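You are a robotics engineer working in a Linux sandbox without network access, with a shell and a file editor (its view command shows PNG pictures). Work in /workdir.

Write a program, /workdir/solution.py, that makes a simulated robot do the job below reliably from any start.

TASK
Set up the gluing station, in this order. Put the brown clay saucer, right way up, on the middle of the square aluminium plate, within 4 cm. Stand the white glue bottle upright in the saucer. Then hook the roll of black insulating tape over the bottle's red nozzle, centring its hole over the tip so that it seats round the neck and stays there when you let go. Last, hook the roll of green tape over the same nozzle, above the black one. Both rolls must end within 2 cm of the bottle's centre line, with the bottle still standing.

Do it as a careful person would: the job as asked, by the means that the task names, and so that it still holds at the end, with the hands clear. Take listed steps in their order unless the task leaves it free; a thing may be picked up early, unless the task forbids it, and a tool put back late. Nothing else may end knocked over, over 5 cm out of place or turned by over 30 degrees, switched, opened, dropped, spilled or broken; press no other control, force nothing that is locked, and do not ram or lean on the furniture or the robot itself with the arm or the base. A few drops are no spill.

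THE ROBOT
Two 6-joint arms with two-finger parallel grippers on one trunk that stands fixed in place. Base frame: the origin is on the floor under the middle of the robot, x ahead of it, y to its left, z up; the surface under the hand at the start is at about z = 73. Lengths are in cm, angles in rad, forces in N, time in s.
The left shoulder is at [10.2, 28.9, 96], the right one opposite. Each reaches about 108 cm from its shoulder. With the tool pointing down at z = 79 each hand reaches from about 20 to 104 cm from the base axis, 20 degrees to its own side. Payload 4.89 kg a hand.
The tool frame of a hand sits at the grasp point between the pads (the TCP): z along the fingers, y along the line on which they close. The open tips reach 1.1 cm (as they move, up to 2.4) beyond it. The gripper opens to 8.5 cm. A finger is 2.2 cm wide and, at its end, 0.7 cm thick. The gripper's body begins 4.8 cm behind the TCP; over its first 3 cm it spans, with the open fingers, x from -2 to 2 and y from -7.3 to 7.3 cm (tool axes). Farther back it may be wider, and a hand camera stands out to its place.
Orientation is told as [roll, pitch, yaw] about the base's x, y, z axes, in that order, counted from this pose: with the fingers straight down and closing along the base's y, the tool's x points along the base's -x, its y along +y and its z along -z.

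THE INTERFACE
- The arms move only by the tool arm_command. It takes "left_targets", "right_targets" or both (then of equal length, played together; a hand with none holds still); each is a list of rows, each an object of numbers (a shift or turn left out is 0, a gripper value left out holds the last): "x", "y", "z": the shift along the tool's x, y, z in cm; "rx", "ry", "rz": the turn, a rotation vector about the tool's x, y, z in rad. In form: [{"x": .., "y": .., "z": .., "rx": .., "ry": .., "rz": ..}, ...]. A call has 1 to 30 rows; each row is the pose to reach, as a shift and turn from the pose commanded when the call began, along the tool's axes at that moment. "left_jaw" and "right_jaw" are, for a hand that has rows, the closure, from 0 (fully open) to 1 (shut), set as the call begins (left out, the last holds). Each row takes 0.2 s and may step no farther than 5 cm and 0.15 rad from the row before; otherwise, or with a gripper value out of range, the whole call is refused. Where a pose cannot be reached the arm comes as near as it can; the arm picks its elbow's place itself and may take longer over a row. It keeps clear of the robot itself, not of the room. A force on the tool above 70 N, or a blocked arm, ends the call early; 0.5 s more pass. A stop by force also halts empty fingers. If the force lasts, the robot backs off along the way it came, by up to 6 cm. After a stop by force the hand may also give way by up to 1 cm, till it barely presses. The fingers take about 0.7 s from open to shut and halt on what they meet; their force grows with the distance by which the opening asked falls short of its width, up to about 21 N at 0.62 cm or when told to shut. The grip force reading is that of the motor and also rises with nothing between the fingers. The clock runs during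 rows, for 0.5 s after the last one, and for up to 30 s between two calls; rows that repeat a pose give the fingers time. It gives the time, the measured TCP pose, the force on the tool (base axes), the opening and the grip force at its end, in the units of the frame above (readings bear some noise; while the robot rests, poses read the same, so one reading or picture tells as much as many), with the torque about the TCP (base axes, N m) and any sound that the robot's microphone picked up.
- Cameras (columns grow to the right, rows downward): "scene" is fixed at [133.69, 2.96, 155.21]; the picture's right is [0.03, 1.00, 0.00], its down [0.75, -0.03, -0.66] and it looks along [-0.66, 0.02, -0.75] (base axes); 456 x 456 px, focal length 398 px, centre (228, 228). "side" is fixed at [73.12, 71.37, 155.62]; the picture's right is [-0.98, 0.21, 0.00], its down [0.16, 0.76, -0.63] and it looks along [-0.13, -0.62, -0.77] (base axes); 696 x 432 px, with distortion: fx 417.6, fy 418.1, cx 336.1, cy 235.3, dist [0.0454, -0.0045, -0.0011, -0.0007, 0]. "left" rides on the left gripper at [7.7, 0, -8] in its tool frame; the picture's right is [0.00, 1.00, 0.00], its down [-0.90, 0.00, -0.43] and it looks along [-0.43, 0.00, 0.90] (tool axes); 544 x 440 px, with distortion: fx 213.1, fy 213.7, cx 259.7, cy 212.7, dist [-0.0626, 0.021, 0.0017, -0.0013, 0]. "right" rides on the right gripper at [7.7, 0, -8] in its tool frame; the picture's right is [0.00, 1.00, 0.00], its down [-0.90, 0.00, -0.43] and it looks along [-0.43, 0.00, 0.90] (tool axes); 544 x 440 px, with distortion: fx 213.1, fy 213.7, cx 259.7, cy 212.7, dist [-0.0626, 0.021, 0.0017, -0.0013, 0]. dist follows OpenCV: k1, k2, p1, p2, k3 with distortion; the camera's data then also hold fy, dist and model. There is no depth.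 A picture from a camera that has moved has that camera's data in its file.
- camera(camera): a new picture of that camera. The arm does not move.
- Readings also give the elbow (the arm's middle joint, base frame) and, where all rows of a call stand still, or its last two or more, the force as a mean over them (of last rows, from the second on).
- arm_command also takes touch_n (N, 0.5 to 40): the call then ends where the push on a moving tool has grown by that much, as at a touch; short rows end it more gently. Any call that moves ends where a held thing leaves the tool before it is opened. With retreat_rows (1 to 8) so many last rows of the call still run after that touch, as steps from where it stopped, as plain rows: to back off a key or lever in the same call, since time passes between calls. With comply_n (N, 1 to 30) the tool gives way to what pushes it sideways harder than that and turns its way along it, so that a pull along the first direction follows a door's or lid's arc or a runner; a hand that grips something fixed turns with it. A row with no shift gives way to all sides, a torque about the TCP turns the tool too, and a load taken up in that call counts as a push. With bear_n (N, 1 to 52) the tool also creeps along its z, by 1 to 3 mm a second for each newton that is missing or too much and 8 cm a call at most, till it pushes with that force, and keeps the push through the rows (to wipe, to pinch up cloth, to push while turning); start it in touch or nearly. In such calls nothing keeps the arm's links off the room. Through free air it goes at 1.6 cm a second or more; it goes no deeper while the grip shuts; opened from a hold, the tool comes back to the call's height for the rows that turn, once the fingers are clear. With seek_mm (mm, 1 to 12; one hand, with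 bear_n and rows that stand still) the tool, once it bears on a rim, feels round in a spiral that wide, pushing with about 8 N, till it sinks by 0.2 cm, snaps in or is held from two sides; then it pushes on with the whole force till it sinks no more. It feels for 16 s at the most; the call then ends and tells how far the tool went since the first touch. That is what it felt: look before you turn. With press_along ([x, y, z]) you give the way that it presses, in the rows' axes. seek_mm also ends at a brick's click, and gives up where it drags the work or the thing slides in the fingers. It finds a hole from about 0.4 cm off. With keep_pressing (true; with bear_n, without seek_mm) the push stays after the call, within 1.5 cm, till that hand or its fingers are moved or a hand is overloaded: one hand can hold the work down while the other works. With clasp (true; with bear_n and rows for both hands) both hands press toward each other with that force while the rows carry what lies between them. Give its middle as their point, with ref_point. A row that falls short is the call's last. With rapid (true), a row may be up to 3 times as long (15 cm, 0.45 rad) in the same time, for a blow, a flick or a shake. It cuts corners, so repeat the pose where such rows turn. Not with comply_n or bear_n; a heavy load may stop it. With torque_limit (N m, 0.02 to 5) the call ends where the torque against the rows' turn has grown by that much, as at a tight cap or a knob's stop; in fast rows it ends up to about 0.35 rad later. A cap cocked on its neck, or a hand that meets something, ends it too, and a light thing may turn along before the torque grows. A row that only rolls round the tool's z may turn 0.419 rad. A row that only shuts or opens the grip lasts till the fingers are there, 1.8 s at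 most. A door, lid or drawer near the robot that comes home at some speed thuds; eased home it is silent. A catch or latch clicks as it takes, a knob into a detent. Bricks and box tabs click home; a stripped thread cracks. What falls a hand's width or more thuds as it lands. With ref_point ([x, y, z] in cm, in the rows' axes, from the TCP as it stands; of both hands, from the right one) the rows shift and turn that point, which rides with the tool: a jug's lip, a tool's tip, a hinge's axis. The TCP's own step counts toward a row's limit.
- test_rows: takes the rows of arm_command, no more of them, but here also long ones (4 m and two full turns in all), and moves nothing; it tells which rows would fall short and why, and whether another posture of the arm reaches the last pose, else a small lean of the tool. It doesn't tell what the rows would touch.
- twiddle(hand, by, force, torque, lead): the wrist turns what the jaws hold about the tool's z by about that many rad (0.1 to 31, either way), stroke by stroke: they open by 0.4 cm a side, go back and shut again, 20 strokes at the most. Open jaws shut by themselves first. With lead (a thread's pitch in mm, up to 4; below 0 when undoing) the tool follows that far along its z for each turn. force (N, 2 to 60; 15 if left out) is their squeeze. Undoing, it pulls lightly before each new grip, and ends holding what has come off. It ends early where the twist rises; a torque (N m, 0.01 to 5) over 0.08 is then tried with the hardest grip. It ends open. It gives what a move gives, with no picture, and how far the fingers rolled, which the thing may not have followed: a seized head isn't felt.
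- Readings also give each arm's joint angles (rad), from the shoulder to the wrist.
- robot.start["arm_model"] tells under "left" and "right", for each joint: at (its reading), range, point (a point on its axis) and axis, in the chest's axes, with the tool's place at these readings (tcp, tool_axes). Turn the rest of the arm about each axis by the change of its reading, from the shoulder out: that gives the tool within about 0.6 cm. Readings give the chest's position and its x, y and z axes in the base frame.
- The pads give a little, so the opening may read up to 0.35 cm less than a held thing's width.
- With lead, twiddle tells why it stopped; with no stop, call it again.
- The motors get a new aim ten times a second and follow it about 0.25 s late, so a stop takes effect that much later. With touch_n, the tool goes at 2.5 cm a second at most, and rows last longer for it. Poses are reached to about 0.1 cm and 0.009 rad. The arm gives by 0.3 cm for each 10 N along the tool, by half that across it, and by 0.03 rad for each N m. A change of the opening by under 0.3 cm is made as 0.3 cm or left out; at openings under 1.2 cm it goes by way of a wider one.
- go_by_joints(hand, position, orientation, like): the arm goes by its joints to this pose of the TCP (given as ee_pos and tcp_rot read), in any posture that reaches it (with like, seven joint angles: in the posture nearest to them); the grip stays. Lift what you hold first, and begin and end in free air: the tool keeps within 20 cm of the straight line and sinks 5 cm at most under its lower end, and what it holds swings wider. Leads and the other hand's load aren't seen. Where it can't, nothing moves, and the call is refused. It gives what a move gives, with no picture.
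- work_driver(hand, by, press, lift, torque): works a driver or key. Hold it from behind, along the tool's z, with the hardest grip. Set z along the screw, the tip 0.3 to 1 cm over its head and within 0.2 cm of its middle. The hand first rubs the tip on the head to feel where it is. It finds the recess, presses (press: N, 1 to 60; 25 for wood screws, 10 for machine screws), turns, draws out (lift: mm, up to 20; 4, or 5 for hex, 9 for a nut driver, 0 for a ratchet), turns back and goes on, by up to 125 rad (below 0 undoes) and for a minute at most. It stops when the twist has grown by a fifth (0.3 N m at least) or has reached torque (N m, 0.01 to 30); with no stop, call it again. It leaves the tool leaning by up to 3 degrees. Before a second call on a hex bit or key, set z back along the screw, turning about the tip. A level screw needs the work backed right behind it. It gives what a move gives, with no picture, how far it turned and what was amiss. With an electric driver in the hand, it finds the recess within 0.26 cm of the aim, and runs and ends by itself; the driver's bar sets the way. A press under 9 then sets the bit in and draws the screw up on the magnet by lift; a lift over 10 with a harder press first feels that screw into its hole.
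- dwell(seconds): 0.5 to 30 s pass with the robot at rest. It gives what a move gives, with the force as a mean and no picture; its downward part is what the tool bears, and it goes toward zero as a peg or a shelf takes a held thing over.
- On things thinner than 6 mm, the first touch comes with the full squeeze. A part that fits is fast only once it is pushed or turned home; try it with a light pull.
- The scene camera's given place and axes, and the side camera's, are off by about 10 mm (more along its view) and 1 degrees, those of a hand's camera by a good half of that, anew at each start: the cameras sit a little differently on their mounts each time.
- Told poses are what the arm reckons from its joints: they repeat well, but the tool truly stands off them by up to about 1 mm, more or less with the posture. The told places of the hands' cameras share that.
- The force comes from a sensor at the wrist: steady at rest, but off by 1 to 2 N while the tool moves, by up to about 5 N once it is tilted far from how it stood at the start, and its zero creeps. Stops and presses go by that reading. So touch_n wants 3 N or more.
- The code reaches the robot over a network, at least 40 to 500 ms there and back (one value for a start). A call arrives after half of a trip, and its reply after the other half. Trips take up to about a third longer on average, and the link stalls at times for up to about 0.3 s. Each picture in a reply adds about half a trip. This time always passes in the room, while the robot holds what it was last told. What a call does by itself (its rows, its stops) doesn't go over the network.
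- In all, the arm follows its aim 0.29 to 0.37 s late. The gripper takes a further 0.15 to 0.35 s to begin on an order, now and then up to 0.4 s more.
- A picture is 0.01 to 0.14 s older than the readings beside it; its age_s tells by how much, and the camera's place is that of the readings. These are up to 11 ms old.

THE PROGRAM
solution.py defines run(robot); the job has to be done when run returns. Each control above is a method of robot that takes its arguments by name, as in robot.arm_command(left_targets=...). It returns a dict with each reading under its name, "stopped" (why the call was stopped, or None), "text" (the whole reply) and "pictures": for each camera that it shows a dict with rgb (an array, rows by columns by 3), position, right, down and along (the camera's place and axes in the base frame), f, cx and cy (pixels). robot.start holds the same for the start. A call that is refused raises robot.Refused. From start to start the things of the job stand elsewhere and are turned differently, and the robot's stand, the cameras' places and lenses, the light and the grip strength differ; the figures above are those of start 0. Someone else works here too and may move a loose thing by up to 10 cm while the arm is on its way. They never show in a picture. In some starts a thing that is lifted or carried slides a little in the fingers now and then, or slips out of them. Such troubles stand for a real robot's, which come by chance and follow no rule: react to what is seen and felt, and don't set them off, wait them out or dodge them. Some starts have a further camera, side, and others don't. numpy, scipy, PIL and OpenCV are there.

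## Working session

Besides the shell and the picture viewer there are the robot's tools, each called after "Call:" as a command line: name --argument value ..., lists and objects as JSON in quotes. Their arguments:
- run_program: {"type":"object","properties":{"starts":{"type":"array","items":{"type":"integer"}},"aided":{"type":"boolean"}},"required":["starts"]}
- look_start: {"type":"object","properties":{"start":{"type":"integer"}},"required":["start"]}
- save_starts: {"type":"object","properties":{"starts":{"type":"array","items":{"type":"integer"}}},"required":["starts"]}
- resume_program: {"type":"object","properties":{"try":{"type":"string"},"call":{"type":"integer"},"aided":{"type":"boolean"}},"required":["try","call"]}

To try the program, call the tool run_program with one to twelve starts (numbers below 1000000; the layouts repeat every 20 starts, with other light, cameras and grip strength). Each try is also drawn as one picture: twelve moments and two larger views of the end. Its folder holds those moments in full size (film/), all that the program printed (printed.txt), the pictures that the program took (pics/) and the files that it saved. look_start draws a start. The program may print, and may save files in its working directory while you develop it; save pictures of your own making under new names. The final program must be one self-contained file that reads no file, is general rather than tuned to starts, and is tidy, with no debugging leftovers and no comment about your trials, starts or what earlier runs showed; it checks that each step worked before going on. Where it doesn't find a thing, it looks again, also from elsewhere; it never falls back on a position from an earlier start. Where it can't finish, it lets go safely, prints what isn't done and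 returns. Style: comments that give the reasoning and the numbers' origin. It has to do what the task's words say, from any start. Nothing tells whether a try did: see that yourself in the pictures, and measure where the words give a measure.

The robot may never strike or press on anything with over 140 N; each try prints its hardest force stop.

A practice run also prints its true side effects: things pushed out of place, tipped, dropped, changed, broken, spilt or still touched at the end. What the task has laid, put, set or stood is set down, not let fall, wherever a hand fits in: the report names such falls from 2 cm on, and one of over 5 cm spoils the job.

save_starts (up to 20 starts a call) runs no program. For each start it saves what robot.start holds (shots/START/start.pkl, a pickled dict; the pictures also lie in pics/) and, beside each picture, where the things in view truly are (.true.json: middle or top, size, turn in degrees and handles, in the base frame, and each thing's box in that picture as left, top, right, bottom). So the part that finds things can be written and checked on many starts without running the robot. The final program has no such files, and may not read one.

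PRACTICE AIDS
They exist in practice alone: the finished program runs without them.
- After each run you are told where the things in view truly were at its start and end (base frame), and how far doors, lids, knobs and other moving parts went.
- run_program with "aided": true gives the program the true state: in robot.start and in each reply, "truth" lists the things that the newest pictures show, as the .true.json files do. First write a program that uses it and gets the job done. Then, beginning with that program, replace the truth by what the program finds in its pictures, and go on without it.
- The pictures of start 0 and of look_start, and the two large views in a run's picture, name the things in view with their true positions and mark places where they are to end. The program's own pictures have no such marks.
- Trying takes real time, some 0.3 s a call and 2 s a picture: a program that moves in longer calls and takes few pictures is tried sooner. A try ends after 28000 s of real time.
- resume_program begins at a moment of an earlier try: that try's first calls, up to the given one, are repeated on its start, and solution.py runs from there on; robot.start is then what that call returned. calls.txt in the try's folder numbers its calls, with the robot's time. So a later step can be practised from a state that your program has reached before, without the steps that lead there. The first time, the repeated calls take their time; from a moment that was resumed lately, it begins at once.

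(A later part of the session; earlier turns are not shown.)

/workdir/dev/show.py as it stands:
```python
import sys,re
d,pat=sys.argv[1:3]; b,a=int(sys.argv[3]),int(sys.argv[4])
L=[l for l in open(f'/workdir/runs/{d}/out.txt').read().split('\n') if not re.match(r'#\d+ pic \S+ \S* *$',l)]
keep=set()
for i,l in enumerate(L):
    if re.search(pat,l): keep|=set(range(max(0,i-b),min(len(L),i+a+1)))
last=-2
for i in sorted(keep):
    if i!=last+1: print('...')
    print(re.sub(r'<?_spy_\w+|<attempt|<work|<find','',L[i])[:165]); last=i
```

Call:
run_program --starts '[60,61,64,67,69,71,72,75,77,79]' --aided true

```text
start 60: the program ran to its end; ended at 170 s after 96 calls; force stops 0; side effects: none; picture: runs/015_start60/film.png
truly, at the start (base frame, cm): clay saucer middle [78.8, 23.0, 74.2], turned 7.0 degrees; aluminium base plate top [89.1, 0.4, 74.3], turned 0.0 degrees; glue bottle middle [63.3, 36.1, 81.7], turned -119.0 degrees; plant saucer top [78.8, 23.0, 73.5], turned 7.0 degrees; insulating tape middle [62.2, 46.0, 73.9], turned 106.0 degrees; insulating tape middle [75.3, -30.5, 73.9], turned 148.0 degrees; force sensor middle [65.1, -15.4, 75.5], turned 10.0 degrees; adapter flange middle [59.1, -21.6, 74.0], turned 0.0 degrees; thumb nut middle [63.9, -22.6, 73.5], turned 0.0 degrees
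truly, at the end (base frame, cm): clay saucer middle [88.9, 0.6, 75.5], turned -14.0 degrees; aluminium base plate top [89.1, 0.4, 74.3], turned 0.0 degrees; glue bottle middle [88.7, 1.1, 83.5], turned -139.0 degrees; plant saucer top [88.9, 0.6, 74.8], turned -14.0 degrees; insulating tape middle [88.7, 1.1, 87.8], turned 75.0 degrees; insulating tape middle [88.8, 1.1, 89.7], turned 176.0 degrees; short wooden stick middle [72.5, -39.7, 73.3], turned to 0.0 degrees (shut 0.0, open 100.0); short wooden stick middle [75.8, -44.8, 73.3], turned to 0.0 degrees (shut 0.0, open 100.0); short wooden stick middle [79.0, -49.8, 73.3], turned -57.0 degrees; adapter flange middle [59.1, -21.6, 74.0], turned 0.0 degrees; thumb nut middle [63.9, -22.6, 73.5], turned 0.0 degrees; short wooden stick middle [82.3, -54.8, 73.3], turned to -0.0 degrees (shut 0.0, open 100.0); force sensor middle [65.1, -15.4, 75.5], turned 10.0 degrees; long wooden stick middle [93.5, -72.8, 98.2], turned to -0.0 degrees (shut 0.0, open 100.0); short wooden stick middle [85.5, -59.9, 73.3], turned to -0.0 degrees (shut 0.0, open 100.0)
truly, parts that move: sensor case lid turns from 0 (shut) to 105 (open) degrees: -0 at the start, -0 to -0 on the way, -0 at the end; short wooden stick turns from 0 (shut) to 100 (open) degrees: 0 at the start, 0 to 0 on the way, 0 at the end; short wooden stick turns from 0 (shut) to 100 (open) degrees: 0 at the start, 0 to 0 on the way, 0 at the end; short wooden stick turns from 0 (shut) to 100 (open) degrees: -0 at the start, -0 to -0 on the way, -0 at the end; short wooden stick turns from 0 (shut) to 100 (open) degrees: -0 at the start, -0 to -0 on the way, -0 at the end; vice handle turns from 0 (shut) to 4368 (open) degrees: 708.4 at the start, 708.4 to 708.4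 on the way, 708.4 at the end; long wooden stick turns from 0 (shut) to 100 (open) degrees: -0 at the start, -0 to -0 on the way, -0 at the end
The gluing station is set up.

start 61: the program ran to its end; ended at 175 s after 95 calls; force stops 0; side effects: none; picture: runs/015_start61/film.png
truly, at the start (base frame, cm): clay saucer middle [70.0, 3.6, 74.2], turned -40.0 degrees; aluminium base plate top [94.1, 0.4, 74.3], turned 0.0 degrees; glue bottle middle [83.7, 22.0, 81.7], turned -121.0 degrees; plant saucer top [70.0, 3.6, 73.5], turned -40.0 degrees; insulating tape middle [80.1, 37.6, 73.9], turned 14.0 degrees; insulating tape middle [94.1, -42.0, 73.9], turned 174.0 degrees; adapter flange middle [64.1, -21.6, 74.0], turned 0.0 degrees; force sensor middle [70.1, -15.4, 75.5], turned 10.0 degrees; thumb nut middle [68.9, -22.6, 73.5], turned 0.0 degrees
truly, at the end (base frame, cm): clay saucer middle [94.6, 1.0, 75.5], turned -55.0 degrees; aluminium base plate top [94.1, 0.4, 74.3], turned 0.0 degrees; glue bottle middle [94.5, 0.9, 83.5], turned -131.0 degrees; plant saucer top [94.6, 1.0, 74.8], turned -55.0 degrees; insulating tape middle [94.5, 0.9, 87.8], turned -6.0 degrees; insulating tape middle [94.5, 1.0, 89.7], turned -160.0 degrees; short wooden stick middle [77.5, -39.7, 73.3], turned to 0.0 degrees (shut 0.0, open 100.0); short wooden stick middle [80.8, -44.8, 73.3], turned to 0.0 degrees (shut 0.0, open 100.0); adapter flange middle [64.1, -21.6, 74.0], turned 0.0 degrees; short wooden stick middle [84.0, -49.8, 73.3], turned -57.0 degrees; thumb nut middle [68.9, -22.6, 73.5], turned 0.0 degrees; short wooden stick middle [87.3, -54.8, 73.3], turned to -0.0 degrees (shut 0.0, open 100.0); force sensor middle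 [70.1, -15.4, 75.5], turned 10.0 degrees
truly, parts that move: short wooden stick turns from 0 (shut) to 100 (open) degrees: 0 at the start, 0 to 0 on the way, 0 at the end; short wooden stick turns from 0 (shut) to 100 (open) degrees: 0 at the start, 0 to 0 on the way, 0 at the end; short wooden stick turns from 0 (shut) to 100 (open) degrees: -0 at the start, -0 to -0 on the way, -0 at the end; short wooden stick turns from 0 (shut) to 100 (open) degrees: -0 at the start, -0 to -0 on the way, -0 at the end; sensor case lid turns from 0 (shut) to 105 (open) degrees: -0 at the start, -0 to -0 on the way, -0 at the end; long wooden stick turns from 0 (shut) to 100 (open) degrees: -0 at the start, -0 to -0 on the way, -0 at the end; long wooden stick turns from 0 (shut) to 100 (open) degrees: -0 at the start, -0 to -0 on the way, -0 at the end; vice handle turns from 0 (shut) to 4368 (open) degrees: 708.4 at the start, 708.4 to 708.4 on the way, 708.4 at the end
The gluing station is set up.

start 64: the program ran to its end; ended at 280 s after 124 calls; force stops 0; side effects: none; picture: runs/015_start64/film.png
truly, at the start (base frame, cm): clay saucer middle [74.0, 11.3, 74.2], turned 11.0 degrees; aluminium base plate top [94.1, 5.4, 74.3], turned 0.0 degrees; glue bottle middle [93.7, 28.9, 81.7], turned 105.0 degrees; plant saucer top [74.0, 11.3, 73.5], turned 11.0 degrees; insulating tape middle [72.8, 38.0, 73.9], turned -22.0 degrees; insulating tape middle [73.0, -31.0, 73.9], turned 133.0 degrees; adapter flange middle [64.1, -16.6, 74.0], turned 0.0 degrees; force sensor middle [70.1, -10.4, 75.5], turned 10.0 degrees; thumb nut middle [68.9, -17.6, 73.5], turned 0.0 degrees; short wooden stick middle [77.7, -34.8, 73.3], turned to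 0.0 degrees (shut 0.0, open 100.0); short wooden stick middle [80.9, -39.8, 73.3], turned to 0.0 degrees (shut 0.0, open 100.0); short wooden stick middle [84.1, -44.9, 73.3], turned -57.0 degrees
truly, at the end (base frame, cm): clay saucer middle [94.4, 5.1, 75.5], turned 13.0 degrees; aluminium base plate top [94.1, 5.4, 74.3], turned 0.0 degrees; glue bottle middle [94.5, 5.1, 83.5], turned 91.0 degrees; plant saucer top [94.4, 5.1, 74.8], turned 13.0 degrees; insulating tape middle [94.4, 5.0, 87.8], turned -53.0 degrees; insulating tape middle [94.6, 5.0, 89.7], turned 153.0 degrees; short wooden stick middle [77.8, -34.8, 73.3], turned to 0.0 degrees (shut 0.0, open 100.0); short wooden stick middle [81.0, -39.9, 73.3], turned to 0.0 degrees (shut 0.0, open 100.0); short wooden stick middle [84.2, -44.9, 73.3], turned -58.0 degrees; short wooden stick middle [87.4, -50.0, 73.3], turned to -0.0 degrees (shut 0.0, open 100.0); adapter flange middle [64.1, -16.6, 74.0], turned 0.0 degrees; long wooden stick middle [98.5, -67.8, 103.8], turned 0.0 degrees; thumb nut middle [68.9, -17.6, 73.5], turned 0.0 degrees; long wooden stick middle [98.5, -67.8, 98.2], turned to -0.0 degrees (shut 0.0, open 100.0)
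truly, parts that move: short wooden stick turns from 0 (shut) to 100 (open) degrees: 0 at the start, 0 to 0 on the way, 0 at the end; short wooden stick turns from 0 (shut) to 100 (open) degrees: 0 at the start, 0 to 0 on the way, 0 at the end; short wooden stick turns from 0 (shut) to 100 (open) degrees: -0 at the start, -0 to -0 on the way, -0 at the end; short wooden stick turns from 0 (shut) to 100 (open) degrees: -0 at the start, -0 to -0 on the way, -0 at the end; vice handle turns from 0 (shut) to 4368 (open) degrees: 708.4 at the start, 708.4 to 708.4 on the way, 708.4 at the end; long wooden stick turns from 0 (shut) to 100 (open) degrees: -0 at the start, -0 to -0 on the way, -0 at the end; sensor case lid turns from 0 (shut) to 105 (open) degrees: -0 at the start, -0 to -0 on the way, -0 at the end; vice jaw slides from 0 (shut) to 36 (open) mm: 5.9 at the start, 5.9 to 5.9 on the way, 5.9 at the end
The black roll: it slipped out of the fingers.
The gluing station is set up.

start 67: the program ran to its end; ended at 222 s after 112 calls; force stops 0; side effects: none; picture: runs/015_start67/film.png
truly, at the start (base frame, cm): clay saucer middle [66.2, 26.2, 74.2], turned 7.0 degrees; aluminium base plate top [89.1, -4.6, 74.3], turned 0.0 degrees; glue bottle middle [94.0, 42.7, 81.7], turned -65.0 degrees; plant saucer top [66.2, 26.2, 73.5], turned 7.0 degrees; insulating tape middle [73.5, 41.2, 73.9], turned -44.0 degrees; insulating tape middle [68.2, -8.0, 73.9], turned -37.0 degrees; force sensor middle [65.1, -20.4, 75.5], turned 10.0 degrees; adapter flange middle [59.1, -26.6, 74.0], turned 0.0 degrees; thumb nut middle [63.9, -27.6, 73.5], turned 0.0 degrees
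truly, at the end (base frame, cm): clay saucer middle [89.0, -4.3, 75.5], turned -6.0 degrees; aluminium base plate top [89.1, -4.6, 74.3], turned 0.0 degrees; glue bottle middle [88.8, -4.2, 83.5], turned -95.0 degrees; plant saucer top [89.0, -4.3, 74.8], turned -6.0 degrees; insulating tape middle [88.8, -4.2, 87.8], turned -76.0 degrees; insulating tape middle [88.9, -4.2, 89.7], turned -27.0 degrees; short wooden stick middle [72.5, -44.7, 73.3], turned to 0.0 degrees (shut 0.0, open 100.0); short wooden stick middle [75.8, -49.8, 73.3], turned to 0.0 degrees (shut 0.0, open 100.0); adapter flange middle [59.1, -26.6, 74.0], turned 0.0 degrees; thumb nut middle [63.9, -27.6, 73.5], turned 0.0 degrees; short wooden stick middle [79.0, -54.8, 73.3], turned -57.0 degrees; force sensor middle [65.1, -20.4, 75.5], turned 10.0 degrees; short wooden stick middle [82.3, -59.8, 73.3], turned to -0.0 degrees (shut 0.0, open 100.0)
truly, parts that move: sensor case lid turns from 0 (shut) to 105 (open) degrees: -0 at the start, -0 to -0 on the way, -0 at the end; short wooden stick turns from 0 (shut) to 100 (open) degrees: 0 at the start, 0 to 0 on the way, 0 at the end; short wooden stick turns from 0 (shut) to 100 (open) degrees: 0 at the start, 0 to 0 on the way, 0 at the end; short wooden stick turns from 0 (shut) to 100 (open) degrees: -0 at the start, -0 to -0 on the way, -0 at the end; short wooden stick turns from 0 (shut) to 100 (open) degrees: -0 at the start, -0 to -0 on the way, -0 at the end
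The black roll: it is not where it was.
The gluing station is set up.

start 69: the program ran to its end; ended at 201 s after 100 calls; force stops 0; side effects: none; picture: runs/015_start69/film.png
truly, at the start (base frame, cm): clay saucer middle [63.2, 10.3, 74.2], turned -42.0 degrees; aluminium base plate top [89.1, 0.4, 74.3], turned 0.0 degrees; glue bottle middle [75.9, 37.3, 81.7], turned 98.0 degrees; plant saucer top [63.2, 10.3, 73.5], turned -42.0 degrees; insulating tape middle [69.6, 54.5, 73.9], turned 143.0 degrees; insulating tape middle [76.3, -23.2, 73.9], turned -75.0 degrees; force sensor middle [65.1, -15.4, 75.5], turned 10.0 degrees; adapter flange middle [59.1, -21.6, 74.0], turned 0.0 degrees; thumb nut middle [63.9, -22.6, 73.5], turned 0.0 degrees
truly, at the end (base frame, cm): clay saucer middle [89.1, 1.2, 75.5], turned -39.0 degrees; aluminium base plate top [89.1, 0.4, 74.3], turned 0.0 degrees; glue bottle middle [89.3, 1.2, 83.5], turned 75.0 degrees; plant saucer top [89.1, 1.2, 74.8], turned -39.0 degrees; insulating tape middle [89.3, 1.2, 87.8], turned 106.0 degrees; insulating tape middle [89.3, 1.2, 89.7], turned -93.0 degrees; short wooden stick middle [72.5, -39.7, 73.3], turned to 0.0 degrees (shut 0.0, open 100.0); short wooden stick middle [75.8, -44.8, 73.3], turned to 0.0 degrees (shut 0.0, open 100.0); short wooden stick middle [79.0, -49.8, 73.3], turned -57.0 degrees; adapter flange middle [59.1, -21.6, 74.0], turned 0.0 degrees; thumb nut middle [63.9, -22.6, 73.5], turned 0.0 degrees; short wooden stick middle [82.3, -54.8, 73.3], turned to -0.0 degrees (shut 0.0, open 100.0); force sensor middle [65.1, -15.4, 75.5], turned 10.0 degrees; long wooden stick middle [93.5, -72.8, 98.2], turned to -0.0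 degrees (shut 0.0, open 100.0); short wooden stick middle [85.5, -59.9, 73.3], turned to -0.0 degrees (shut 0.0, open 100.0); long wooden stick middle [93.5, -72.8, 92.6], turned to -0.0 degrees (shut 0.0, open 100.0)
truly, parts that move: sensor case lid turns from 0 (shut) to 105 (open) degrees: -0 at the start, -0 to -0 on the way, -0 at the end; short wooden stick turns from 0 (shut) to 100 (open) degrees: 0 at the start, 0 to 0 on the way, 0 at the end; short wooden stick turns from 0 (shut) to 100 (open) degrees: 0 at the start, 0 to 0 on the way, 0 at the end; short wooden stick turns from 0 (shut) to 100 (open) degrees: -0 at the start, -0 to -0 on the way, -0 at the end; short wooden stick turns from 0 (shut) to 100 (open) degrees: -0 at the start, -0 to -0 on the way, -0 at the end; vice handle turns from 0 (shut) to 4368 (open) degrees: 708.4 at the start, 708.4 to 708.4 on the way, 708.4 at the end; long wooden stick turns from 0 (shut) to 100 (open) degrees: -0 at the start, -0 to -0 on the way, -0 at the end; long wooden stick turns from 0 (shut) to 100 (open) degrees: -0 at the start, -0 to -0 on the way, -0 at the end
The gluing station is set up.

start 71: the program ran to its end; ended at 240 s after 142 calls; force stops 0; side effects: none; picture: runs/015_start71/film.png
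truly, at the start (base frame, cm): clay saucer middle [64.4, 21.9, 74.2], turned -178.0 degrees; aluminium base plate top [89.1, 0.4, 74.3], turned 0.0 degrees; glue bottle middle [83.1, 26.6, 81.7], turned 46.0 degrees; plant saucer top [64.4, 21.9, 73.5], turned -178.0 degrees; insulating tape middle [77.0, 36.0, 73.9], turned -56.0 degrees; insulating tape middle [78.5, -42.5, 73.9], turned -111.0 degrees; force sensor middle [65.1, -15.4, 75.5], turned 10.0 degrees; adapter flange middle [59.1, -21.6, 74.0], turned 0.0 degrees; thumb nut middle [63.9, -22.6, 73.5], turned 0.0 degrees
truly, at the end (base frame, cm): clay saucer middle [88.7, 0.0, 75.5], turned 167.0 degrees; aluminium base plate top [89.1, 0.4, 74.3], turned 0.0 degrees; glue bottle middle [88.7, -0.1, 83.5], turned 31.0 degrees; plant saucer top [88.7, 0.0, 74.8], turned 167.0 degrees; insulating tape middle [88.7, -0.1, 87.8], turned -78.0 degrees; insulating tape middle [88.7, -0.1, 89.7], turned -90.0 degrees; short wooden stick middle [72.5, -39.8, 73.3], turned to 0.0 degrees (shut 0.0, open 100.0); short wooden stick middle [75.7, -44.8, 73.3], turned to 0.0 degrees (shut 0.0, open 100.0); short wooden stick middle [79.0, -49.8, 73.3], turned -57.0 degrees; adapter flange middle [59.1, -21.6, 74.0], turned 0.0 degrees; thumb nut middle [63.9, -22.6, 73.5], turned 0.0 degrees; short wooden stick middle [82.3, -54.9, 73.3], turned to -0.0 degrees (shut 0.0, open 100.0); force sensor middle [65.1, -15.4, 75.5], turned 10.0 degrees; long wooden stick middle [93.5, -72.8, 98.2], turned to -0.0 degrees (shut 0.0, open 100.0); short wooden stick middle [85.5, -59.9, 73.3], turned to -0.0 degrees (shut 0.0, open 100.0); long wooden stick middle [93.5, -72.8, 92.6], turned to -0.0 degrees (shut 0.0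, open 100.0)
truly, parts that move: sensor case lid turns from 0 (shut) to 105 (open) degrees: -0 at the start, -0 to -0 on the way, -0 at the end; short wooden stick turns from 0 (shut) to 100 (open) degrees: 0 at the start, 0 to 0 on the way, 0 at the end; short wooden stick turns from 0 (shut) to 100 (open) degrees: 0 at the start, 0 to 0 on the way, 0 at the end; short wooden stick turns from 0 (shut) to 100 (open) degrees: -0 at the start, -0 to -0 on the way, -0 at the end; short wooden stick turns from 0 (shut) to 100 (open) degrees: -0 at the start, -0 to -0 on the way, -0 at the end; vice handle turns from 0 (shut) to 4368 (open) degrees: 708.4 at the start, 708.4 to 708.4 on the way, 708.4 at the end; long wooden stick turns from 0 (shut) to 100 (open) degrees: -0 at the start, -0 to -0 on the way, -0 at the end; vice jaw slides from 0 (shut) to 36 (open) mm: 5.9 at the start, 5.9 to 5.9 on the way, 5.9 at the end
The saucer: it is not where it was.
The glue bottle: it slipped out of the fingers.
The gluing station is set up.

start 72: the program ran to its end; ended at 224 s after 116 calls; force stops 0; side effects: none; picture: runs/015_start72/film.png
truly, at the start (base frame, cm): clay saucer middle [57.1, 22.9, 74.2], turned -91.0 degrees; aluminium base plate top [89.1, 0.4, 74.3], turned 0.0 degrees; glue bottle middle [81.0, 26.8, 81.7], turned 32.0 degrees; plant saucer top [57.1, 22.9, 73.5], turned -91.0 degrees; insulating tape middle [74.2, 54.3, 73.9], turned -168.0 degrees; insulating tape middle [82.4, -38.6, 73.9], turned 140.0 degrees; force sensor middle [65.1, -15.4, 75.5], turned 10.0 degrees; adapter flange middle [59.1, -21.6, 74.0], turned 0.0 degrees
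truly, at the end (base frame, cm): clay saucer middle [88.7, 0.7, 75.5], turned -126.0 degrees; aluminium base plate top [89.1, 0.4, 74.3], turned 0.0 degrees; glue bottle middle [88.6, 0.8, 83.5], turned 17.0 degrees; plant saucer top [88.7, 0.7, 74.8], turned -126.0 degrees; insulating tape middle [88.6, 0.8, 87.8], turned 146.0 degrees; insulating tape middle [88.7, 0.8, 89.7], turned 164.0 degrees; short wooden stick middle [72.5, -39.7, 73.3], turned to 0.0 degrees (shut 0.0, open 100.0); short wooden stick middle [75.8, -44.8, 73.3], turned to 0.0 degrees (shut 0.0, open 100.0); short wooden stick middle [79.0, -49.8, 73.3], turned -57.0 degrees; adapter flange middle [59.1, -21.6, 74.0], turned 0.0 degrees; thumb nut middle [63.9, -22.6, 73.5], turned 0.0 degrees; short wooden stick middle [82.3, -54.8, 73.3], turned to -0.0 degrees (shut 0.0, open 100.0); force sensor middle [65.1, -15.4, 75.5], turned 10.0 degrees; long wooden stick middle [93.5, -72.8, 98.2], turned to -0.0 degrees (shut 0.0, open 100.0); short wooden stick middle [85.5, -59.9, 73.3], turned to -0.0 degrees (shut 0.0, open 100.0); vice handle middle [85.1, -70.6, 78.0], turned to 708.4 degrees (shut 0.0, open 4368.0)
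truly, parts that move: sensor case lid turns from 0 (shut) to 105 (open) degrees: -0 at the start, -0 to -0 on the way, -0 at the end; short wooden stick turns from 0 (shut) to 100 (open) degrees: 0 at the start, 0 to 0 on the way, 0 at the end; short wooden stick turns from 0 (shut) to 100 (open) degrees: 0 at the start, 0 to 0 on the way, 0 at the end; short wooden stick turns from 0 (shut) to 100 (open) degrees: -0 at the start, -0 to -0 on the way, -0 at the end; short wooden stick turns from 0 (shut) to 100 (open) degrees: -0 at the start, -0 to -0 on the way, -0 at the end; vice handle turns from 0 (shut) to 4368 (open) degrees: 708.4 at the start, 708.4 to 708.4 on the way, 708.4 at the end; short wooden stick turns from 0 (shut) to 100 (open) degrees: 0 at the start, 0 to 0 on the way, 0 at the end; long wooden stick turns from 0 (shut) to 100 (open) degrees: -0 at the start, -0 to -0 on the way, -0 at the end
The saucer: it is not where it was.
The gluing station is set up.

start 75: the program ran to its end; ended at 210 s after 117 calls; force stops 0; side effects: none; picture: runs/015_start75/film.png
truly, at the start (base frame, cm): clay saucer middle [69.5, 15.1, 74.2], turned 91.0 degrees; aluminium base plate top [94.1, 0.4, 74.3], turned 0.0 degrees; glue bottle middle [67.1, 27.9, 81.7], turned -68.0 degrees; plant saucer top [69.5, 15.1, 73.5], turned 91.0 degrees; insulating tape middle [66.0, 46.6, 73.9], turned 69.0 degrees; insulating tape middle [76.9, -29.6, 73.9], turned -113.0 degrees; force sensor middle [70.1, -15.4, 75.5], turned 10.0 degrees; adapter flange middle [64.1, -21.6, 74.0], turned 0.0 degrees; thumb nut middle [68.9, -22.6, 73.5], turned 0.0 degrees
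truly, at the end (base frame, cm): clay saucer middle [94.2, 0.5, 75.5], turned 96.0 degrees; aluminium base plate top [94.1, 0.4, 74.3], turned 0.0 degrees; glue bottle middle [94.2, 0.6, 83.5], turned -79.0 degrees; plant saucer top [94.2, 0.5, 74.8], turned 96.0 degrees; insulating tape middle [94.2, 0.6, 87.8], turned 38.0 degrees; insulating tape middle [94.2, 0.6, 89.7], turned -91.0 degrees; short wooden stick middle [77.5, -39.7, 73.3], turned to 0.0 degrees (shut 0.0, open 100.0); short wooden stick middle [80.8, -44.8, 73.3], turned to 0.0 degrees (shut 0.0, open 100.0); adapter flange middle [64.1, -21.6, 74.0], turned 0.0 degrees; short wooden stick middle [84.0, -49.8, 73.3], turned -57.0 degrees; thumb nut middle [68.9, -22.6, 73.5], turned 0.0 degrees; short wooden stick middle [87.3, -54.8, 73.3], turned to -0.0 degrees (shut 0.0, open 100.0); force sensor middle [70.1, -15.4, 75.5], turned 10.0 degrees
truly, parts that move: short wooden stick turns from 0 (shut) to 100 (open) degrees: 0 at the start, 0 to 0 on the way, 0 at the end; short wooden stick turns from 0 (shut) to 100 (open) degrees: 0 at the start, 0 to 0 on the way, 0 at the end; short wooden stick turns from 0 (shut) to 100 (open) degrees: -0 at the start, -0 to -0 on the way, -0 at the end; short wooden stick turns from 0 (shut) to 100 (open) degrees: -0 at the start, -0 to -0 on the way, -0 at the end; sensor case lid turns from 0 (shut) to 105 (open) degrees: -0 at the start, -0 to -0 on the way, -0 at the end; vice handle turns from 0 (shut) to 4368 (open) degrees: 708.4 at the start, 708.4 to 708.4 on the way, 708.4 at the end
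The glue bottle: it slipped out of the fingers.
The gluing station is set up.

start 77: the program ran to its end; ended at 232 s after 115 calls; force stops 0; side effects: none; picture: runs/015_start77/film.png
truly, at the start (base frame, cm): clay saucer middle [64.6, 17.8, 74.2], turned 46.0 degrees; aluminium base plate top [89.1, 5.4, 74.3], turned 0.0 degrees; glue bottle middle [86.5, 28.1, 81.7], turned 134.0 degrees; plant saucer top [64.6, 17.8, 73.5], turned 46.0 degrees; insulating tape middle [56.0, 38.7, 73.9], turned -158.0 degrees; insulating tape middle [87.2, -45.3, 73.9], turned -86.0 degrees; adapter flange middle [59.1, -16.6, 74.0], turned 0.0 degrees; force sensor middle [65.1, -10.4, 75.5], turned 10.0 degrees; thumb nut middle [63.9, -17.6, 73.5], turned 0.0 degrees
truly, at the end (base frame, cm): clay saucer middle [89.4, 5.2, 75.5], turned -2.0 degrees; aluminium base plate top [89.1, 5.4, 74.3], turned 0.0 degrees; glue bottle middle [89.1, 5.0, 83.5], turned 120.0 degrees; plant saucer top [89.4, 5.2, 74.8], turned -2.0 degrees; insulating tape middle [89.1, 5.0, 87.8], turned 172.0 degrees; insulating tape middle [89.2, 5.1, 89.7], turned -54.0 degrees; short wooden stick middle [72.5, -34.7, 73.3], turned to 0.0 degrees (shut 0.0, open 100.0); short wooden stick middle [75.8, -39.8, 73.3], turned to 0.0 degrees (shut 0.0, open 100.0); short wooden stick middle [79.0, -44.8, 73.3], turned -57.0 degrees; short wooden stick middle [82.3, -49.8, 73.3], turned to -0.0 degrees (shut 0.0, open 100.0); long wooden stick middle [93.5, -67.8, 103.8], turned 0.0 degrees; long wooden stick middle [93.5, -67.8, 109.4], turned to 0.0 degrees (shut 0.0, open 100.0); long wooden stick middle [93.5, -67.8, 98.2], turned to -0.0 degrees (shut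 0.0, open 100.0); long wooden stick middle [93.5, -67.8, 115.0], turned to 0.0 degrees (shut 0.0, open 100.0); long wooden stick middle [93.5, -67.8, 92.6], turned to -0.0 degrees (shut 0.0, open 100.0); short wooden stick middle [85.5, -54.9, 73.3], turned to -0.0 degrees (shut 0.0, open 100.0)
truly, parts that move: sensor case lid turns from 0 (shut) to 105 (open) degrees: -0 at the start, -0 to -0 on the way, -0 at the end; short wooden stick turns from 0 (shut) to 100 (open) degrees: 0 at the start, 0 to 0 on the way, 0 at the end; short wooden stick turns from 0 (shut) to 100 (open) degrees: 0 at the start, 0 to 0 on the way, 0 at the end; short wooden stick turns from 0 (shut) to 100 (open) degrees: -0 at the start, -0 to -0 on the way, -0 at the end; short wooden stick turns from 0 (shut) to 100 (open) degrees: -0 at the start, -0 to -0 on the way, -0 at the end; long wooden stick turns from 0 (shut) to 100 (open) degrees: 0 at the start, 0 to 0 on the way, 0 at the end; long wooden stick turns from 0 (shut) to 100 (open) degrees: -0 at the start, -0 to -0 on the way, -0 at the end; long wooden stick turns from 0 (shut) to 100 (open) degrees: 0 at the start, 0 to 0 on the way, 0 at the end
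The saucer: it is not where it was.
The gluing station is set up.

start 79: the program ran to its end; ended at 220 s after 117 calls; force stops 0; side effects: none; picture: runs/015_start79/film.png
truly, at the start (base frame, cm): clay saucer middle [60.7, 3.9, 74.2], turned 20.0 degrees; aluminium base plate top [89.1, -4.6, 74.3], turned 0.0 degrees; glue bottle middle [86.7, 28.9, 81.7], turned 55.0 degrees; plant saucer top [60.7, 3.9, 73.5], turned 20.0 degrees; insulating tape middle [74.4, 42.7, 73.9], turned -66.0 degrees; insulating tape middle [91.8, -44.2, 73.9], turned -40.0 degrees; force sensor middle [65.1, -20.4, 75.5], turned 10.0 degrees; adapter flange middle [59.1, -26.6, 74.0], turned 0.0 degrees; thumb nut middle [63.9, -27.6, 73.5], turned 0.0 degrees
truly, at the end (base frame, cm): clay saucer middle [89.1, -4.8, 75.5], turned -7.0 degrees; aluminium base plate top [89.1, -4.6, 74.3], turned 0.0 degrees; glue bottle middle [89.2, -4.9, 83.5], turned 35.0 degrees; plant saucer top [89.1, -4.8, 74.8], turned -7.0 degrees; insulating tape middle [89.2, -4.9, 87.8], turned -86.0 degrees; insulating tape middle [89.3, -4.8, 89.7], turned -5.0 degrees; short wooden stick middle [72.5, -44.7, 73.3], turned to 0.0 degrees (shut 0.0, open 100.0); short wooden stick middle [75.8, -49.8, 73.3], turned to 0.0 degrees (shut 0.0, open 100.0); adapter flange middle [59.1, -26.6, 74.0], turned 0.0 degrees; thumb nut middle [63.9, -27.6, 73.5], turned 0.0 degrees; short wooden stick middle [79.0, -54.8, 73.3], turned -57.0 degrees; force sensor middle [65.1, -20.4, 75.5], turned 10.0 degrees; short wooden stick middle [82.3, -59.8, 73.3], turned to -0.0 degrees (shut 0.0, open 100.0)
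truly, parts that move: sensor case lid turns from 0 (shut) to 105 (open) degrees: -0 at the start, -0 to -0 on the way, -0 at the end; short wooden stick turns from 0 (shut) to 100 (open) degrees: 0 at the start, 0 to 0 on the way, 0 at the end; short wooden stick turns from 0 (shut) to 100 (open) degrees: 0 at the start, 0 to 0 on the way, 0 at the end; short wooden stick turns from 0 (shut) to 100 (open) degrees: -0 at the start, -0 to -0 on the way, -0 at the end; short wooden stick turns from 0 (shut) to 100 (open) degrees: -0 at the start, -0 to -0 on the way, -0 at the end; long wooden stick turns from 0 (shut) to 100 (open) degrees: -0 at the start, -0 to -0 on the way, -0 at the end; long wooden stick turns from 0 (shut) to 100 (open) degrees: -0 at the start, -0 to -0 on the way, -0 at the end; long wooden stick turns from 0 (shut) to 100 (open) degrees: -0 at the start, -0 to -0 on the way, -0 at the end
The black roll: it is not where it was.
The gluing station is set up.
```

```bash
cd /workdir/dev; python3 show.py 015_start64 "watch green|^The " 3 1 | cut -c1-150 | head -50; python3 - <<'EOF'
import pickle
for s in (64,71):
    D=pickle.load(open(f'/workdir/runs/015_start{s}/log.pkl','rb')); last=None
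    for l in [dict(n=0,truth=D['start']['truth'])]+D['log']:
        v=[tuple(t['centre']) for t in l['truth'] if t['name']=='short wooden stick' and t['centre'][1]>-41]
        if v and v[0]!=last: print(s,l['n'],v); last=v[0]
EOF
```

```text
...
#66 t148.9 r set_opening<let_go n5 [75.02, 11.3, 80.98] w7.51 Fz0.1  
#67 t151.4 r set_opening<let_go n5 [75.02, 11.3, 80.98] w8.53 Fz0.1  
#68 t153.3 r let_go n4 [75.02, 11.28, 85.47] w8.53 Fz-0.3  
The black roll: it slipped out of the fingers.
#69 t155.7 r travel<go_above<look_over n7 [75.32, 11.66, 98.28] w8.53 Fz-0.3  
...
    still glue bottle [94.44  4.98 74.8 ]
#102 t232.1 l stand_at<park<travel n16 [60.11, 46.1, 105.97] w8.53 Fz-0.8  
#103 t234.9 r travel<go_above<look_over n9 [72.93, -31.17, 98.26] w8.53 Fz0.2  
    watch green roll [ 72.98 -31.22  73.  ]
    choose right [29. 44. 48. 44.] bearing 9
#105 t238.4 r travel<come_in n7 [72.58, -31.54, 85.94] w8.53 Fz0.1  
    watch green roll [ 73.   -31.14  73.  ]
#107 t241.2 r come_in n5 [72.53, -31.4, 79.95] w8.53 Fz0.1  
    watch green roll [ 73.02 -31.09  73.  ]
#109 t244.9 r come_in n8 [72.53, -31.29, 75.41] w8.53 Fz0.4  
    watch green roll [ 73.04 -31.08  73.  ]
#111 t248.3 r set_opening<grip<bring n5 [72.53, -31.29, 75.42] w6.01 Fz0.8  
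...
#120 t270.4 r set_opening<let_go n5 [94.26, 4.64, 91.27] w8.48 Fz0.1  
#121 t272.3 r let_go n4 [94.26, 4.65, 95.72] w8.48 Fz-0.5  
#122 t274.4 r travel<go_above<look_over n5 [94.58, 5.02, 98.3] w8.48 Fz-0.6  
    watch green roll [94.6   4.82 88.75]
    still saucer [94.49  4.82 74.3 ]
    still glue bottle [94.58  4.91 74.8 ]
The gluing station is set up.
#124 t279.5 r stand_at<park n17 [60.17, -46.02, 106.24] w8.48 Fz-0.1  
64 0 [(77.7, -34.8, 73.3), (80.9, -39.8, 73.3)]
64 113 [(77.8, -34.8, 73.3), (81.0, -39.9, 73.3)]
71 9 [(72.5, -39.8, 73.3)]
```

View /workdir/runs/015_start64/film.png

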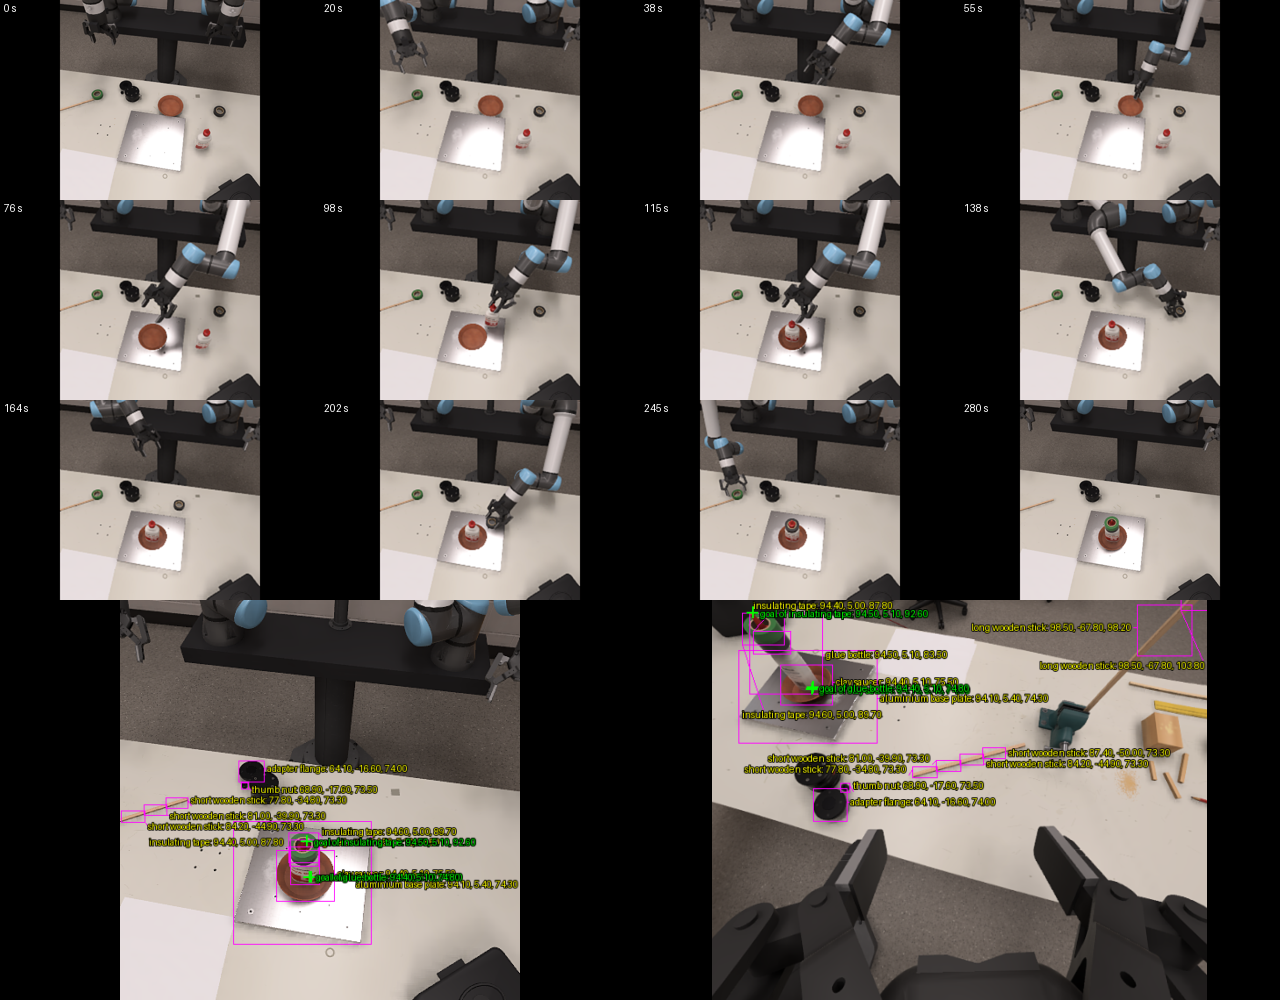

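```bash
cd /workdir; ls; ls dev; cat dev/build.sh; wc -l dev/p*.py; ls runs | tail -20
```

```text
dev
pics
runs
shots
solution.py
start0
tools_ls.py
view
build.sh
core.py
ed.py
lib0.py
mech.py
mech2.py
mont.py
mounts.pkl
old
p1_head.py
p2_view.py
p3_cal.py
p4_find.py
p5_arm.py
p6_things.py
p7_job.py
show.py
sol_dev.py
summ.py
t_cap.py
t_carve.py
t_circ.py
t_clut.py
t_core.py
t_find.py
t_fit.py
t_insp.py
t_map.py
t_meas.py
t_meas2.py
t_one.py
t_pad.py
t_pad0.py
t_pad1.py
t_pl0.py
t_plan.py
t_prof.py
t_roll.py
tail.py
vis0.py
#!/bin/sh
cd /workdir/dev
cat p[1-9]_*.py > core.py
if [ "$1" = final ]; then cp core.py ../solution.py; else cat core.py tail.py | sed "s|^#DROPS|$1|" > ../solution.py; fi
python3 -m py_compile ../solution.py && rm -rf ../__pycache__ && wc -l core.py
   71 dev/p1_head.py
  192 dev/p2_view.py
   59 dev/p3_cal.py
  168 dev/p4_find.py
  157 dev/p5_arm.py
  200 dev/p6_things.py
  555 dev/p7_job.py
 1402 total
013_start46
013_start47
013_start49
013_start55
014_start41
014_start43
014_start46
014_start47
014_start49
014_start55
015_start60
015_start61
015_start64
015_start67
015_start69
015_start71
015_start72
015_start75
015_start77
015_start79
```

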